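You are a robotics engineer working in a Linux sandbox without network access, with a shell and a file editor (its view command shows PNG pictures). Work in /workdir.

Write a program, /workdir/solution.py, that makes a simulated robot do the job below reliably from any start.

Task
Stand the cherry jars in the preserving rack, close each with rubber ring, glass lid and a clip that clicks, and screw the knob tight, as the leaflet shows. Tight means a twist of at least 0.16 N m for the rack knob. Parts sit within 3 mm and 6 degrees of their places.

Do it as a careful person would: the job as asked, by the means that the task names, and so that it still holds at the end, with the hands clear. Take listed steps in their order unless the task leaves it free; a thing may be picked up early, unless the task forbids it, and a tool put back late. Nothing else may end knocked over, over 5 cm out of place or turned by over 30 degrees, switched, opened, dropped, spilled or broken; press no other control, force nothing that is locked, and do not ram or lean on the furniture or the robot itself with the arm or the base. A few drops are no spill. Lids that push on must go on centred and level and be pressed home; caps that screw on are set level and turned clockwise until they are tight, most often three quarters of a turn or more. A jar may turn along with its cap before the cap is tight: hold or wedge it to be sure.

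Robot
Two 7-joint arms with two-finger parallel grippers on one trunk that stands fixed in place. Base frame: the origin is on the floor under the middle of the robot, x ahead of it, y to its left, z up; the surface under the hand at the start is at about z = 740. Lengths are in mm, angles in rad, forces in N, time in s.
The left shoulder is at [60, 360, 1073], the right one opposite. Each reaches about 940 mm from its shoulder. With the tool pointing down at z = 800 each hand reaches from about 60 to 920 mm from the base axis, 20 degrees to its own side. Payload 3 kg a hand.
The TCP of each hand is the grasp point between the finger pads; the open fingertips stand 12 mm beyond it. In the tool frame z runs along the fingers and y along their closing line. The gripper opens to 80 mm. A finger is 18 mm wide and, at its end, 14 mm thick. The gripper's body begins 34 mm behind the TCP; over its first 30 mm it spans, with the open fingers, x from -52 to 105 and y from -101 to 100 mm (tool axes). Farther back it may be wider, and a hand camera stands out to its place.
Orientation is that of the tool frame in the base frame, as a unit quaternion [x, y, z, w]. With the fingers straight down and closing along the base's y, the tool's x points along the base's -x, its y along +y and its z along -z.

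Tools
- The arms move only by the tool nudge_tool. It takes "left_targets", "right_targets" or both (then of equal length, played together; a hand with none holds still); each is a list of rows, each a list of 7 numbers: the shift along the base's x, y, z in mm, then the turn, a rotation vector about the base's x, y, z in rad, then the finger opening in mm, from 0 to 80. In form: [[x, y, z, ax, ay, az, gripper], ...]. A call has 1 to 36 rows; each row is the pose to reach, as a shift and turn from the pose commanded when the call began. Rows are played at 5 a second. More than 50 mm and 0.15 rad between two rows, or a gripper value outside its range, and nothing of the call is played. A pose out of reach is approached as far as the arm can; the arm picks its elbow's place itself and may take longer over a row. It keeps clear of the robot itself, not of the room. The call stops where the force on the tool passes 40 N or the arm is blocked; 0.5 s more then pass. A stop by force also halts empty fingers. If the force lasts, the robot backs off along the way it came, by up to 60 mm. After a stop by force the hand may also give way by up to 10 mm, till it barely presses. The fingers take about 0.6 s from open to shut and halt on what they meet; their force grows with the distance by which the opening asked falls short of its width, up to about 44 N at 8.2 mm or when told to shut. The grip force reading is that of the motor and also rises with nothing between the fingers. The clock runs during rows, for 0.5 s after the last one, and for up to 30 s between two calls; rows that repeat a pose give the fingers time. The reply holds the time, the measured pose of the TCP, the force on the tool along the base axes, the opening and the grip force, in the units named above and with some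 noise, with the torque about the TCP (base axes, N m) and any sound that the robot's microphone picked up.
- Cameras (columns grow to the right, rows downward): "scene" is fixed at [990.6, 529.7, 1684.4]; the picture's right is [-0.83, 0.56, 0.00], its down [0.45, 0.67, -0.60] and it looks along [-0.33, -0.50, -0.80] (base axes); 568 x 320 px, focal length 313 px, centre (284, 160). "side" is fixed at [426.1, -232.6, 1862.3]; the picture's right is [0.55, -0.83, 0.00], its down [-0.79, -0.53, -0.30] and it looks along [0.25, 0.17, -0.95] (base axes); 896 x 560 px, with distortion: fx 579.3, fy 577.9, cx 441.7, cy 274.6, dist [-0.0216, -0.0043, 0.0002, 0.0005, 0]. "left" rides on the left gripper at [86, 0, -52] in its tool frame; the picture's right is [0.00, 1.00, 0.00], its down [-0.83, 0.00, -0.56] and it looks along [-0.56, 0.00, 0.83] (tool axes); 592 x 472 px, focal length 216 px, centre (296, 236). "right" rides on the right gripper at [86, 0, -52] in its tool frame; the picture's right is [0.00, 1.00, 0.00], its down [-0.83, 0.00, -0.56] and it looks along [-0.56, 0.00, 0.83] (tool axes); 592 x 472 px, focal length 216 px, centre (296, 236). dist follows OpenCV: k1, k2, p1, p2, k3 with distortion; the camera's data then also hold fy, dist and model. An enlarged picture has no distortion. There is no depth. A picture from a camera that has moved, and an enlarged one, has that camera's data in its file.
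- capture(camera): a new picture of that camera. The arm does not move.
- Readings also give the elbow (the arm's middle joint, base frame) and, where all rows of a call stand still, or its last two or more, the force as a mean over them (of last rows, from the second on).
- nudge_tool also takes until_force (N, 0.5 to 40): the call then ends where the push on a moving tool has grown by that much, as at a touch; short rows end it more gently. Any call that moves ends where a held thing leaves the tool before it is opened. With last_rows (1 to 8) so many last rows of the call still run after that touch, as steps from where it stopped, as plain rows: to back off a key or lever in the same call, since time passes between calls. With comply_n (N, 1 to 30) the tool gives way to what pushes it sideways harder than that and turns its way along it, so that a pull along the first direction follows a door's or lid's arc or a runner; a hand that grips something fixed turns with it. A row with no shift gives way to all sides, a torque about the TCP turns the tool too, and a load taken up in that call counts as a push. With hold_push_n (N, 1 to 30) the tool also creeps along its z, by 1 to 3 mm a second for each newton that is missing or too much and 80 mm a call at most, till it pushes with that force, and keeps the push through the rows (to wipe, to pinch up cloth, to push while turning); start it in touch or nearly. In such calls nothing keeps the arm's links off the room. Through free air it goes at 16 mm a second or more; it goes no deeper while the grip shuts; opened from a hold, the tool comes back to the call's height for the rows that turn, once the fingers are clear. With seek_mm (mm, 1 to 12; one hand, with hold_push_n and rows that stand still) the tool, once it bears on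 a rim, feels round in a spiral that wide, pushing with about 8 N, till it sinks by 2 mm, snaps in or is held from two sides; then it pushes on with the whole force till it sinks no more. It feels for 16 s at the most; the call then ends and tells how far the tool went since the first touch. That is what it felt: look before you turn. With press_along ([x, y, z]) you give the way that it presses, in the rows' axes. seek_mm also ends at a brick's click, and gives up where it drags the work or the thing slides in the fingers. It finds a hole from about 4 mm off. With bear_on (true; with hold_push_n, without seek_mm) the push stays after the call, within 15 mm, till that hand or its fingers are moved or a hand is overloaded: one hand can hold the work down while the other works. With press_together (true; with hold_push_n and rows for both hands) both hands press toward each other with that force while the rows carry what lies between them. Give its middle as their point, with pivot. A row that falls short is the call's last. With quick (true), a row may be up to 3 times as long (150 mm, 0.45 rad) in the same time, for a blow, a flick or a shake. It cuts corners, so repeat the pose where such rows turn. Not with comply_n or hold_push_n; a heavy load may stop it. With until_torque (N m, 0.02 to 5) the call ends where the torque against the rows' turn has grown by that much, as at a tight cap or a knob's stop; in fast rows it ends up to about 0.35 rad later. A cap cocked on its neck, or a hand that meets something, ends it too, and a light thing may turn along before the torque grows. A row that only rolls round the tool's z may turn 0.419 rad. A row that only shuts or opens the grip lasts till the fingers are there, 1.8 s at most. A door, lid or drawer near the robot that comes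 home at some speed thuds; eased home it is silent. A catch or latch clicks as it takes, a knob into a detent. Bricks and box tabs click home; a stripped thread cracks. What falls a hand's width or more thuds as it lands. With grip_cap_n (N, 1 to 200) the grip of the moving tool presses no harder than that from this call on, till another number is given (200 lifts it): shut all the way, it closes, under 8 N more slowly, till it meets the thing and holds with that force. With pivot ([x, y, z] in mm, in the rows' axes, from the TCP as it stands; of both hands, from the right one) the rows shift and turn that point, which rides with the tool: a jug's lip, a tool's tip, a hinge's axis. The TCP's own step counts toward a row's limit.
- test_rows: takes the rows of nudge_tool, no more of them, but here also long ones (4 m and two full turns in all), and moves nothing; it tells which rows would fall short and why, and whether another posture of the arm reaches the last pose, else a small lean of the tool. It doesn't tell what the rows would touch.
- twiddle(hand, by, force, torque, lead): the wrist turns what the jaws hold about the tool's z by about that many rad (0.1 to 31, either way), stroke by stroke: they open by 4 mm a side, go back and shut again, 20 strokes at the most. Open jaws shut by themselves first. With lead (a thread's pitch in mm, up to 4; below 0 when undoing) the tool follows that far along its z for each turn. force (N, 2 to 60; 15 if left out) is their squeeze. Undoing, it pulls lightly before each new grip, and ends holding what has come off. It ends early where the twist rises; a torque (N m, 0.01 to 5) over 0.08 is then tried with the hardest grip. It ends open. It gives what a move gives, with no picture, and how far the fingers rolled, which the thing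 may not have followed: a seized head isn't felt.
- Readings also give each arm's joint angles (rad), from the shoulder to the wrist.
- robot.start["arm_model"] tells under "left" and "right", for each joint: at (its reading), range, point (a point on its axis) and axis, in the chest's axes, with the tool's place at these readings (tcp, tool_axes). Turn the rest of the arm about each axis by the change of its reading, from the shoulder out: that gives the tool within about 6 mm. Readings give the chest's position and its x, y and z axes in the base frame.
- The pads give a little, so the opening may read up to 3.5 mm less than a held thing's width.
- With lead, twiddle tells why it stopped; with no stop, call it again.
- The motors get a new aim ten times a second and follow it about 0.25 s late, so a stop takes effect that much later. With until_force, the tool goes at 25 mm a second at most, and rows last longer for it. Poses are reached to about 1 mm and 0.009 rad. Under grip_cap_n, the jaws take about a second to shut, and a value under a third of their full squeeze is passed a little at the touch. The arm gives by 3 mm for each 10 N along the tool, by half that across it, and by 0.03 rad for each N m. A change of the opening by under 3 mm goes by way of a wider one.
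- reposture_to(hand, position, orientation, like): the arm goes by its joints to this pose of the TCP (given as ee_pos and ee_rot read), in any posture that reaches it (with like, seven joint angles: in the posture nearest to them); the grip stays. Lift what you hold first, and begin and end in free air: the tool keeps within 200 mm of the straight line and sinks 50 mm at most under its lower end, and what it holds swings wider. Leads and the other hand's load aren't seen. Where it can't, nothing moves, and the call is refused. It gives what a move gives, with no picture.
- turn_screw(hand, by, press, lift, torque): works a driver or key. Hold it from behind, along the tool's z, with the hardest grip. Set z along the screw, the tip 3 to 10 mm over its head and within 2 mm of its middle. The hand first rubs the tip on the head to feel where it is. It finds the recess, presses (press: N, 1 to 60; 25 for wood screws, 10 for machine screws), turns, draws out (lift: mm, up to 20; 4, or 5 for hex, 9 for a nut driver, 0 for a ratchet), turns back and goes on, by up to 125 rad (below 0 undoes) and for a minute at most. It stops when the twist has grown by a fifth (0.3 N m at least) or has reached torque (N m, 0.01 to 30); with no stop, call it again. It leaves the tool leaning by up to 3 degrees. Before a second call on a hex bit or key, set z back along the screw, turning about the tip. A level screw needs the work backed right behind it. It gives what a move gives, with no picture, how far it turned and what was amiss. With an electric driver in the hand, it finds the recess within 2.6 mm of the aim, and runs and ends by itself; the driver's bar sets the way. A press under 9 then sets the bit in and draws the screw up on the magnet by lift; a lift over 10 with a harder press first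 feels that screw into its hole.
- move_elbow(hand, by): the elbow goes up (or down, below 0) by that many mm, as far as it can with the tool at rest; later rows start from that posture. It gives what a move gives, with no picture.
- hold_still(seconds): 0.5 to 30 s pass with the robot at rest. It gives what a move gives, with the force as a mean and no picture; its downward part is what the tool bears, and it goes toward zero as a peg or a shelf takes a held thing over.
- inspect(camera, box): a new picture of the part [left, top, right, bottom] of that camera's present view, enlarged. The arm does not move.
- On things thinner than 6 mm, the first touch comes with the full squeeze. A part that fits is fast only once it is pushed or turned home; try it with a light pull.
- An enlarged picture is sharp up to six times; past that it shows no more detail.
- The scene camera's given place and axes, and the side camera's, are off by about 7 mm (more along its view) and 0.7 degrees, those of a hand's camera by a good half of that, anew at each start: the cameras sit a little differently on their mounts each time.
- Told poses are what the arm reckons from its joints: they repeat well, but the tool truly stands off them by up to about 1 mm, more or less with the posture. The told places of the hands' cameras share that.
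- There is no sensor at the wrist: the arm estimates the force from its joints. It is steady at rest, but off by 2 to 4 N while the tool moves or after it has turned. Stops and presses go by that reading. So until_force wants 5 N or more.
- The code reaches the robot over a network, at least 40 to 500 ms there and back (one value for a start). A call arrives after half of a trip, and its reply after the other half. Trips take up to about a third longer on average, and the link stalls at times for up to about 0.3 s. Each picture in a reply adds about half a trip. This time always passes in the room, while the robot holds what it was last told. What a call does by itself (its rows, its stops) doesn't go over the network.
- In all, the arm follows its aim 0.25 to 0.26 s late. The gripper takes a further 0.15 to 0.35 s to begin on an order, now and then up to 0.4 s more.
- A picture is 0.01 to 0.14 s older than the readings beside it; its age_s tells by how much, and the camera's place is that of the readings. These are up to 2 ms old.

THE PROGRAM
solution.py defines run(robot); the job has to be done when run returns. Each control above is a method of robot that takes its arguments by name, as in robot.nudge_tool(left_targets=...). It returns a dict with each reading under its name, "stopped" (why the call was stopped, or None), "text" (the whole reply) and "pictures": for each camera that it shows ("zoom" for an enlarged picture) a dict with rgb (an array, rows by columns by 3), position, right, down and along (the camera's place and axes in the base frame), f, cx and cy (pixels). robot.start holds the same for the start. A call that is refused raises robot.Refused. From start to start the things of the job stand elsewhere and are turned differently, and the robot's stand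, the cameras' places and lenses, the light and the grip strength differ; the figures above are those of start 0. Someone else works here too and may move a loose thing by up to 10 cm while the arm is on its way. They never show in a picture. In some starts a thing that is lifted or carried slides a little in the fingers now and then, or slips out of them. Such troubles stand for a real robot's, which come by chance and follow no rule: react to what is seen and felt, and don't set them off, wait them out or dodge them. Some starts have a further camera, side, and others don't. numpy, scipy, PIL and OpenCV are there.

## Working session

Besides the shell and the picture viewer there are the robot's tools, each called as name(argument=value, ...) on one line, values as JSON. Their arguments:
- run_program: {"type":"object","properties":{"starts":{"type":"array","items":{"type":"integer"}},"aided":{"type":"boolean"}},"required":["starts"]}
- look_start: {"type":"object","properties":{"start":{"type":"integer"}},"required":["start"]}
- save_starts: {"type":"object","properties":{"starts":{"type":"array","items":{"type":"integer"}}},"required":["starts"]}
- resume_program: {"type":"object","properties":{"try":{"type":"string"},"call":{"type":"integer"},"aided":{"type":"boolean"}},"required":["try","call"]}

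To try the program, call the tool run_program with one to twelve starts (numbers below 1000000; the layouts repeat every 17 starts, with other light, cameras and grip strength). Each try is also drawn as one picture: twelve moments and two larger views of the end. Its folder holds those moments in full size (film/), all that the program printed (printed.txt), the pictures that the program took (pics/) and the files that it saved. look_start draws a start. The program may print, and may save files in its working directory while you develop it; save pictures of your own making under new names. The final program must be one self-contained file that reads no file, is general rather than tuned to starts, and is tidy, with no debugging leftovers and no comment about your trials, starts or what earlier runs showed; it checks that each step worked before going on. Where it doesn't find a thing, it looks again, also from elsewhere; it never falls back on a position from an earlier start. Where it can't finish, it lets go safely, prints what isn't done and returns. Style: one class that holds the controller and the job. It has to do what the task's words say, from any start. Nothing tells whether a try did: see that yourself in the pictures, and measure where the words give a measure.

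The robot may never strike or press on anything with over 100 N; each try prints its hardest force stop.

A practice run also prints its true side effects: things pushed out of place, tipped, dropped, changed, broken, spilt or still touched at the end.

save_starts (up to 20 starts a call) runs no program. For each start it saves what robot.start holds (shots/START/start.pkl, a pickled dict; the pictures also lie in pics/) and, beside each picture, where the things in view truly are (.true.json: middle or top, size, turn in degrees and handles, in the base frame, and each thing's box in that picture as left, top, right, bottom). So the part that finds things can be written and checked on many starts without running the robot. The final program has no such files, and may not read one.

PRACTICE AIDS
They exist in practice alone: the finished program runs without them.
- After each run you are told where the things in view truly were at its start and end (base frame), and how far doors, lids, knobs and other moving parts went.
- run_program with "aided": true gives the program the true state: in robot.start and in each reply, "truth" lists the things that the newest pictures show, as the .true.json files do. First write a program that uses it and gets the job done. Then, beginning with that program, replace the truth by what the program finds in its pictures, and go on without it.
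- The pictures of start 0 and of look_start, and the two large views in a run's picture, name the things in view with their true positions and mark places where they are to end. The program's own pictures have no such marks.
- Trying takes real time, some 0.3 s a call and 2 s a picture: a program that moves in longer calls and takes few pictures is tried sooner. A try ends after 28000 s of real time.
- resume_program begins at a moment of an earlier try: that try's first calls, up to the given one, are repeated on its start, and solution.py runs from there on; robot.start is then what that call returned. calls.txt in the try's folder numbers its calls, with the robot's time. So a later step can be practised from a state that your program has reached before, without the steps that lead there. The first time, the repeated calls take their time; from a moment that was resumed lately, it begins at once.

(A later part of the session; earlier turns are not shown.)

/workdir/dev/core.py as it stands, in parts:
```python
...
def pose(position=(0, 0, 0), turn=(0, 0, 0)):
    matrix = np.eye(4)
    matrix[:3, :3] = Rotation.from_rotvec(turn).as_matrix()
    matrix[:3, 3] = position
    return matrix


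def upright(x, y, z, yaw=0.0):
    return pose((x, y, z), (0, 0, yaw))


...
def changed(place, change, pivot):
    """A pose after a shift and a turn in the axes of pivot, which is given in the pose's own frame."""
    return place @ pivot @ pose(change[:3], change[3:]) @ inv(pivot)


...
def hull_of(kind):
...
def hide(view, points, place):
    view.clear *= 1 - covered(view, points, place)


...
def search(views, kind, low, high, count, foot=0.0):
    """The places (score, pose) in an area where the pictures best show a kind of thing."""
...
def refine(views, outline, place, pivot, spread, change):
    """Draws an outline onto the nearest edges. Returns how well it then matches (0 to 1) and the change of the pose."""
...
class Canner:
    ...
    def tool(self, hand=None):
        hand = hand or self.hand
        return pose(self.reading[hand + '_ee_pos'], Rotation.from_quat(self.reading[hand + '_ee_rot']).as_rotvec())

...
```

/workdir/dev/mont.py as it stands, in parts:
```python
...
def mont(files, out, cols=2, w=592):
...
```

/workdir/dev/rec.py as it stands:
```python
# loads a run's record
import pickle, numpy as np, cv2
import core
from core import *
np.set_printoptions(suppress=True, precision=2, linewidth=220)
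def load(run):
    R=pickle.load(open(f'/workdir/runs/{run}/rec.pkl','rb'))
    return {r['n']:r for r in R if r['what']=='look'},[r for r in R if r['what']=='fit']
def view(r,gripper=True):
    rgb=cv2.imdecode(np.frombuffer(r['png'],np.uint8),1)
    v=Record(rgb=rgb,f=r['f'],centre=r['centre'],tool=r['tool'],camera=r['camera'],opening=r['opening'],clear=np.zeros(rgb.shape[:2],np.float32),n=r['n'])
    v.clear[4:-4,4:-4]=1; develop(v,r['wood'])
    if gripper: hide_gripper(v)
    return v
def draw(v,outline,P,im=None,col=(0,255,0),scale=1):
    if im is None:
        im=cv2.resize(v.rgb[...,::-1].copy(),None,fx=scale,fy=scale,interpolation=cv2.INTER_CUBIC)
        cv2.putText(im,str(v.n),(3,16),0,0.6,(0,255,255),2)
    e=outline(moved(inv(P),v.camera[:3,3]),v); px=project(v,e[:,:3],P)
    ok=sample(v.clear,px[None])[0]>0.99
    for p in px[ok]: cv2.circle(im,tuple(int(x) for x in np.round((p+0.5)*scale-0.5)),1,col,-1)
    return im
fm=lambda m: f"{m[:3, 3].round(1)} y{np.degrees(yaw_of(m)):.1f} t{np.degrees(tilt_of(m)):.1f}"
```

```bash
cd /workdir/dev; cat > j1.py <<'E'
from rec import *; from mont import mont
L,F=load('014_start51')
ims=[]
for n in (129,):
    r=L[n]; v=view(r); hide(v,hull_of('ring')*[1.05,1.05,1],v.tool@r['load'][1])
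    f=[f for f in F if f['n']==[n]][0]; P=f['found']
    for dx in np.arange(-4,2.1,1):
        Q=pose((dx,-dx*0.45,0))@P
        q,c=refine([v],jar_outline,Q,np.eye(4),np.array((9,9,2.5,0,0,0.)),np.zeros(6)); print(dx,round(q,3),fm(changed(Q,c,np.eye(4))))
    T=upright(743.7,55.2,743.8)
    g=v.rgb.astype(np.float32); v2=Record(**v.__dict__); v2.rgb=np.uint8(255*(g/255)**0.6)
    ims+=[cv2.resize(v2.rgb[...,::-1],None,fx=2,fy=2,interpolation=cv2.INTER_CUBIC)[80:860,280:900],draw(v2,jar_outline,T,scale=2)[80:860,280:900]]
mont(ims,'m.png',2,620)
E
python3 j1.py
```

```text
-4.0 0.392 [742.2  56.  744. ] y-0.3 t0.0
-3.0 0.423 [743.2  54.8 743.3] y-0.3 t0.0
-2.0 0.379 [744.   55.3 744.6] y-0.3 t0.0
-1.0 0.467 [745.6  54.9 744.7] y-0.3 t0.0
0.0 0.572 [746.1  54.1 744. ] y-0.3 t0.0
1.0 0.515 [746.3  54.4 744.2] y-0.3 t0.0
2.0 0.406 [748.   53.5 744. ] y-0.3 t0.0
```

View /workdir/dev/m.png

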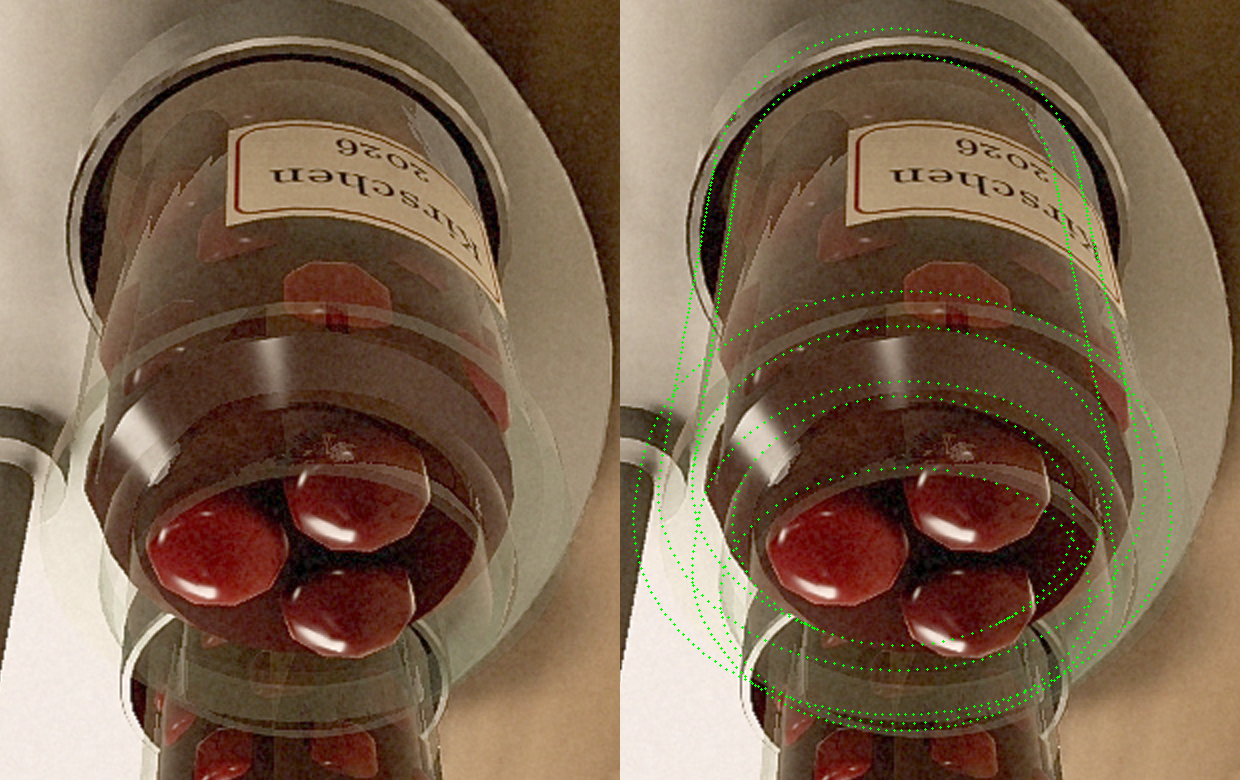

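```bash
cd /workdir; cat > solution.py <<'E'
import numpy as np
def run(robot):
    S={'r':robot.start}
    def N(tag,rows,**k):
        r=robot.nudge_tool(left_targets=[[float(v) for v in x]+[0,0,0,0] for x in rows],**k); S['r']=r
        print(tag,r['t'],r['left_ee_pos'],r['left_contact_force'],r['left_grip_width'],(r['stopped'] or '')[:200]); return r
    P=lambda: np.array(S['r']['left_ee_pos'])
    p0=P(); print(p0)
    def jam():
        N('up',[[0,0,8],[0,0,16],[0,0,16]])
        d=np.array([746.6,53.0,838])-P()
        N(' over',[d/2,d,d],until_force=10)
        N(' jam',[[0,0,-2.4*i] for i in range(1,8)],until_force=7)
    for i in range(3): N('cont',[[0,0,-2.4*i] for i in range(1,5)],until_force=7)
    jam()
    a=np.arange(1,13)*2*np.pi/8
    N('wiggle',[[1.2*np.cos(t),1.2*np.sin(t),0] for t in a]+[[0,0,0]]*2,hold_push_n=6)
    jam()
    N('seek',[[0,0,0]]*3,hold_push_n=6,seek_mm=2)
    jam()
    N('comply',[[0,0,-2.4*i] for i in range(1,5)],comply_n=2,until_force=12)
    jam()
    N('hard',[[0,0,-2.4*i] for i in range(1,5)],until_force=15)
    jam()
E
```

```text
(no output)
```

resume_program(try="014_start51", call=132)

```text
start 51: the program ran to its end; ended at 337 s after 22 calls; force stops 0; side effects: pj ring0 is still touched; pj jar2 is still touched; picture: runs/015_start51/film.png
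truly, at the start (base frame, mm): preserving rack middle [697.0, 10.0, 813.0], turned -91.0 degrees; small cherry jar middle [534.0, 75.0, 780.0], turned -2.0 degrees; rubber jar ring middle [554.0, -222.0, 757.0], turned -13.0 degrees; glass jar lid middle [883.0, -150.0, 746.0], turned -10.0 degrees; small cherry jar middle [774.0, 397.0, 780.0], turned 148.0 degrees; rubber jar ring middle [550.0, -296.0, 757.0], turned 7.0 degrees; glass jar lid middle [666.0, -482.0, 746.0], turned -80.0 degrees; small cherry jar middle [627.0, 491.0, 780.0], turned 169.0 degrees; rubber jar ring middle [545.0, -371.0, 757.0], turned 2.0 degrees; glass jar lid middle [846.0, -319.0, 746.0], turned 149.0 degrees; small cherry jar middle [817.0, 266.0, 780.0], turned 169.0 degrees; rubber jar ring middle [541.0, -447.0, 757.0], turned -18.0 degrees; glass jar lid middle [688.0, -305.0, 746.0], turned -59.0 degrees; spring clip middle [529.0, -57.0, 761.0], turned 132.0 degrees; spring clip middle [713.0, 189.0, 761.0], turned -170.0 degrees; spring clip middle [841.0, 158.0, 761.0], turned -120.0 degrees
truly, at the end (base frame, mm): preserving rack middle [698.0, 10.0, 813.0], turned -91.0 degrees; small cherry jar middle [651.0, -35.0, 784.0], turned 26.0 degrees; rubber jar ring middle [750.0, 50.0, 823.0], turned -30.0 degrees; glass jar lid middle [883.0, -150.0, 746.0], turned -10.0 degrees; small cherry jar middle [743.0, -37.0, 784.0], turned 66.0 degrees; rubber jar ring middle [550.0, -296.0, 757.0], turned 7.0 degrees; glass jar lid middle [666.0, -482.0, 746.0], turned -80.0 degrees; small cherry jar middle [745.0, 54.0, 784.0], turned 155.0 degrees; rubber jar ring middle [545.0, -371.0, 757.0], turned 2.0 degrees; glass jar lid middle [846.0, -319.0, 746.0], turned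 149.0 degrees; small cherry jar middle [653.0, 57.0, 784.0], turned 177.0 degrees; rubber jar ring middle [541.0, -447.0, 757.0], turned -18.0 degrees; glass jar lid middle [688.0, -305.0, 746.0], turned -59.0 degrees; spring clip middle [529.0, -57.0, 761.0], turned 132.0 degrees; spring clip middle [713.0, 189.0, 761.0], turned -170.0 degrees; spring clip middle [841.0, 158.0, 761.0], turned -120.0 degrees
tool changed by as much as was asked; the commanded pose now lies on the row's line, as far along as the tool got
cont 291.2 [746.3, 54.2, 829.4] [-1.0, 1.2, -0.2] 53.6 stopped in row 4 (left hand): the force on the tool changed by as much as was asked; the commanded pose now lies on the row's line, as far along as the tool got
up 292.4 [746.2, 54.0, 845.6] [-0.6, 1.6, -0.7] 53.6 
 over 293.7 [746.6, 52.7, 837.5] [-0.8, 0.6, 0.8] 53.6 
 jam 295.5 [746.7, 52.8, 830.6] [1.8, -1.1, -0.5] 53.6 stopped in row 6 (left hand): the force on the tool changed by as much as was asked; the commanded pose now lies on the row's line, as far along as the tool got
wiggle 299.0 [746.5, 52.6, 829.6] [0.7, 1.5, 6.5] 53.6 
up 300.2 [746.6, 51.7, 841.5] [0.7, -1.0, 0.5] 53.6 
 over 301.4 [746.1, 52.8, 838.9] [1.9, 0.6, 0.9] 53.6 
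 jam 303.4 [746.6, 53.1, 829.3] [-0.1, 0.5, -1.3] 53.6 stopped in row 7 (left hand): the force on the tool changed by as much as was asked; the commanded pose now lies on the row's line, as far along as the tool got
seek 320.7 [746.5, 53.1, 828.4] [-0.8, 2.7, 6.5] 53.6 
up 321.9 [745.4, 51.8, 840.4] [-0.2, 0.5, -1.1] 53.6 
 over 323.1 [746.5, 53.4, 838.8] [0.1, -2.1, 1.6] 53.6 
 jam 325.3 [746.7, 53.5, 828.7] [-1.1, 2.1, -1.3] 53.6 stopped in row 7 (left hand): the force on the tool changed by as much as was asked; the commanded pose now lies on the row's line, as far along as the tool got
comply 326.7 [746.7, 53.6, 828.5] [-0.5, -0.9, -0.5] 53.6 stopped in row 4 (left hand): the force on the tool changed by as much as was asked; the commanded pose now lies on the row's line, as far along as the tool got
up 327.9 [746.9, 53.5, 843.9] [1.4, -1.0, -0.5] 53.6 
 over 329.1 [746.7, 53.4, 838.3] [0.8, -1.1, 1.7] 53.6 
 jam 330.9 [747.0, 52.9, 829.0] [-1.6, 1.1, 0.3] 53.6 stopped in row 6 (left hand): the force on the tool changed by as much as was asked; the commanded pose now lies on the row's line, as far along as the tool got
hard 332.6 [747.0, 53.0, 828.5] [-0.1, 1.4, 0.3] 53.6 stopped in row 4 (left hand): the force on the tool changed by as much as was asked; the commanded pose now lies on the row's line, as far along as the tool got
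up 333.8 [746.7, 53.2, 843.9] [0.0, 0.7, -1.4] 53.6 
 over 335.1 [746.7, 53.0, 837.7] [0.5, -1.1, 0.3] 53.6 
 jam 337.1 [746.9, 53.2, 828.5] [0.4, -0.3, 1.2] 53.6 stopped in row 7 (left hand): the force on the tool changed by as much as was asked; the commanded pose now lies on the row's line, as far along as the tool got
```

```bash
cd /workdir; cat > solution.py <<'E'
import numpy as np
def run(robot):
    S={'r':robot.start}
    def N(rows,**k):
        r=robot.nudge_tool(left_targets=[[float(v) for v in x]+[0,0,0,0] for x in rows],**k); S['r']=r; return r
    P=lambda: np.array(S['r']['left_ee_pos'])
    robot.inspect(camera='left',box=[190,230,402,399])
    last=np.zeros(2); out=[]
    for o in [(0,0),(-1,1),(-2,2),(-2,1),(-1,2),(-1,3),(-2,3),(-3,2),(-3,1),(-2,0),(-1,0),(0,1),(0,2),(1,1),(1,0),(0,-1)]:
        d=np.array(o)-last; last=np.array(o,float); up=838-P()[2]
        N([[0,0,up],[*d,up+4],[*d,up],[*d,up]]); a=P()
        r=N([[0,0,-2.4*i] for i in range(1,8)],until_force=7); b=P()
        out.append(f'{o} {a[0]:.1f},{a[1]:.1f} -> {b[0]:.1f},{b[1]:.1f} z{b[2]:.1f}')
    print(*out,sep='\n')
    robot.inspect(camera='left',box=[190,230,402,399])
E
```

```text
(no output)
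```

resume_program(try="014_start51", call=132)

```text
start 51: the program ran to its end; ended at 342 s after 34 calls; force stops 0; side effects: pj ring0 is still touched; picture: runs/016_start51/film.png
truly, at the start (base frame, mm): preserving rack middle [697.0, 10.0, 813.0], turned -91.0 degrees; small cherry jar middle [534.0, 75.0, 780.0], turned -2.0 degrees; rubber jar ring middle [554.0, -222.0, 757.0], turned -13.0 degrees; glass jar lid middle [883.0, -150.0, 746.0], turned -10.0 degrees; small cherry jar middle [774.0, 397.0, 780.0], turned 148.0 degrees; rubber jar ring middle [550.0, -296.0, 757.0], turned 7.0 degrees; glass jar lid middle [666.0, -482.0, 746.0], turned -80.0 degrees; small cherry jar middle [627.0, 491.0, 780.0], turned 169.0 degrees; rubber jar ring middle [545.0, -371.0, 757.0], turned 2.0 degrees; glass jar lid middle [846.0, -319.0, 746.0], turned 149.0 degrees; small cherry jar middle [817.0, 266.0, 780.0], turned 169.0 degrees; rubber jar ring middle [541.0, -447.0, 757.0], turned -18.0 degrees; glass jar lid middle [688.0, -305.0, 746.0], turned -59.0 degrees; spring clip middle [529.0, -57.0, 761.0], turned 132.0 degrees; spring clip middle [713.0, 189.0, 761.0], turned -170.0 degrees; spring clip middle [841.0, 158.0, 761.0], turned -120.0 degrees
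truly, at the end (base frame, mm): preserving rack middle [697.0, 10.0, 813.0], turned -91.0 degrees; small cherry jar middle [651.0, -35.0, 784.0], turned 26.0 degrees; rubber jar ring middle [750.0, 49.0, 826.0], turned -30.0 degrees; glass jar lid middle [883.0, -150.0, 746.0], turned -10.0 degrees; small cherry jar middle [743.0, -37.0, 784.0], turned 66.0 degrees; rubber jar ring middle [550.0, -296.0, 757.0], turned 7.0 degrees; glass jar lid middle [666.0, -482.0, 746.0], turned -80.0 degrees; small cherry jar middle [745.0, 54.0, 784.0], turned 151.0 degrees; rubber jar ring middle [545.0, -371.0, 757.0], turned 2.0 degrees; glass jar lid middle [846.0, -319.0, 746.0], turned 149.0 degrees; small cherry jar middle [653.0, 57.0, 784.0], turned 178.0 degrees; rubber jar ring middle [541.0, -447.0, 757.0], turned -18.0 degrees; glass jar lid middle [688.0, -305.0, 746.0], turned -59.0 degrees; spring clip middle [529.0, -57.0, 761.0], turned 132.0 degrees; spring clip middle [713.0, 189.0, 761.0], turned -170.0 degrees; spring clip middle [841.0, 158.0, 761.0], turned -120.0 degrees
(0, 0) 745.8,53.4 -> 746.3,53.9 z830.1
(-1, 1) 745.3,54.5 -> 745.7,53.9 z829.7
(-2, 2) 743.8,55.5 -> 745.0,55.8 z829.7
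(-2, 1) 744.0,54.7 -> 744.7,54.6 z829.9
(-1, 2) 745.3,55.9 -> 746.0,55.7 z828.7
(-1, 3) 744.7,56.4 -> 746.1,56.4 z828.8
(-2, 3) 744.3,56.9 -> 745.0,56.5 z828.7
(-3, 2) 743.2,55.8 -> 743.6,55.7 z829.8
(-3, 1) 743.4,54.6 -> 743.7,54.9 z829.9
(-2, 0) 743.9,53.9 -> 744.8,53.6 z830.0
(-1, 0) 744.8,53.7 -> 746.1,54.5 z828.9
(0, 1) 746.0,54.5 -> 746.2,54.8 z829.0
(0, 2) 746.0,55.3 -> 746.3,55.6 z828.7
(1, 1) 747.2,54.8 -> 747.0,54.7 z830.5
(1, 0) 746.8,53.3 -> 746.9,53.5 z830.6
(0, -1) 746.7,52.5 -> 746.1,52.0 z831.8
```

```bash
cd /workdir/dev; cat > st.py <<'E'
import re,glob,sys,numpy as np
R={}
for f in sorted(glob.glob('../runs/%s_*/log.txt'%sys.argv[1])):
    L=open(f).read().split('\n'); kind=None; last=None
    for i,l in enumerate(L):
        w=l.replace('[',' ').replace(']',' ').replace(',',' ').split()
        if not w: continue
        if w[0]=='put_on': kind=w[1]
        elif w[0] in('pick','fetch','free_hand'): kind=None
        if len(w)>6 and w[1]=='nudge': last=[float(x) for x in w[4:7]]
        if kind and w[:2]==['fit','measure_load']: off=last[2]-float(w[7])
        if kind and len(w)>6 and w[1]=='nudge' and 'nudge' in L[i-1] and 'nudge' in L[i-2] and 'fit find_seat' in L[i-3]:
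            nxt=[x for x in L[i+1:i+8] if 'fit find_fitted' in x]
            t=re.search(r' t([\d.]+)',nxt[0]).group(1) if nxt else None
            R.setdefault(kind,[]).append((round(last[2]-752,1),round(last[2]-off-740,1),t,'stop' in l))
for k,v in R.items():
    print(k,len(v)); a=np.array([x[:2] for x in v]); ok=np.array([x[2] is not None and float(x[2])<3 or k=='clip' for x in v])
    if ok.any(): print('  ok tips',np.percentile(a[ok,0],[0,10,50,90,97,100]).round(1),'foot',np.percentile(a[ok,1],[0,10,50,90,97,100]).round(1),'nostop',sum(not x[3] for x in v))
    print('  other',[x[:3] for x,o in zip(v,ok) if not o][:30])
E
python3 st.py 014
```

```text
jar 54
  ok tips [45.3 45.8 46.5 47.2 52.2 52.4] foot [2.5 3.2 3.9 4.3 4.5 5. ] nostop 15
  other [(57.1, 14.5, None), (55.7, 13.0, None), (58.5, 15.9, None), (57.9, 15.3, None), (55.9, 13.1, None), (57.9, 15.3, None)]
ring 66
  ok tips [74.3 75.9 76.8 77.9 78.3 82. ] foot [75.3 76.8 78.  80.  80.7 81. ] nostop 4
  other [(79.1, 81.9, None), (79.1, 82.1, None), (78.9, 81.7, None), (79.0, 82.0, None), (81.0, 79.0, '7.6'), (80.4, 81.8, None), (79.0, 80.1, '9.2'), (77.4, 81.5, None), (77.6, 81.9, None), (78.0, 82.4, None), (78.0, 82.2, None), (79.4, 79.9, '7.9'), (77.2, 80.7, '9.4'), (78.6, 83.2, None), (78.8, 83.3, None), (79.6, 84.2, None), (79.1, 83.8, None), (79.1, 80.6, '8.9')]
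lid 47
  ok tips [79.2 79.6 80.4 80.9 81.2 84.3] foot [77.9 78.4 78.9 79.3 79.4 79.6] nostop 38
  other []
clip 43
  ok tips [ 96.4  96.9  97.3  98.4 101.6 102.3] foot [63.6 64.  64.6 65.2 65.3 65.4] nostop 43
  other []
knob 10
  ok tips [161.1 161.3 161.6 163.1 163.3 163.4] foot [142.1 142.5 142.7 143.  143.6 143.9] nostop 0
  other []
```

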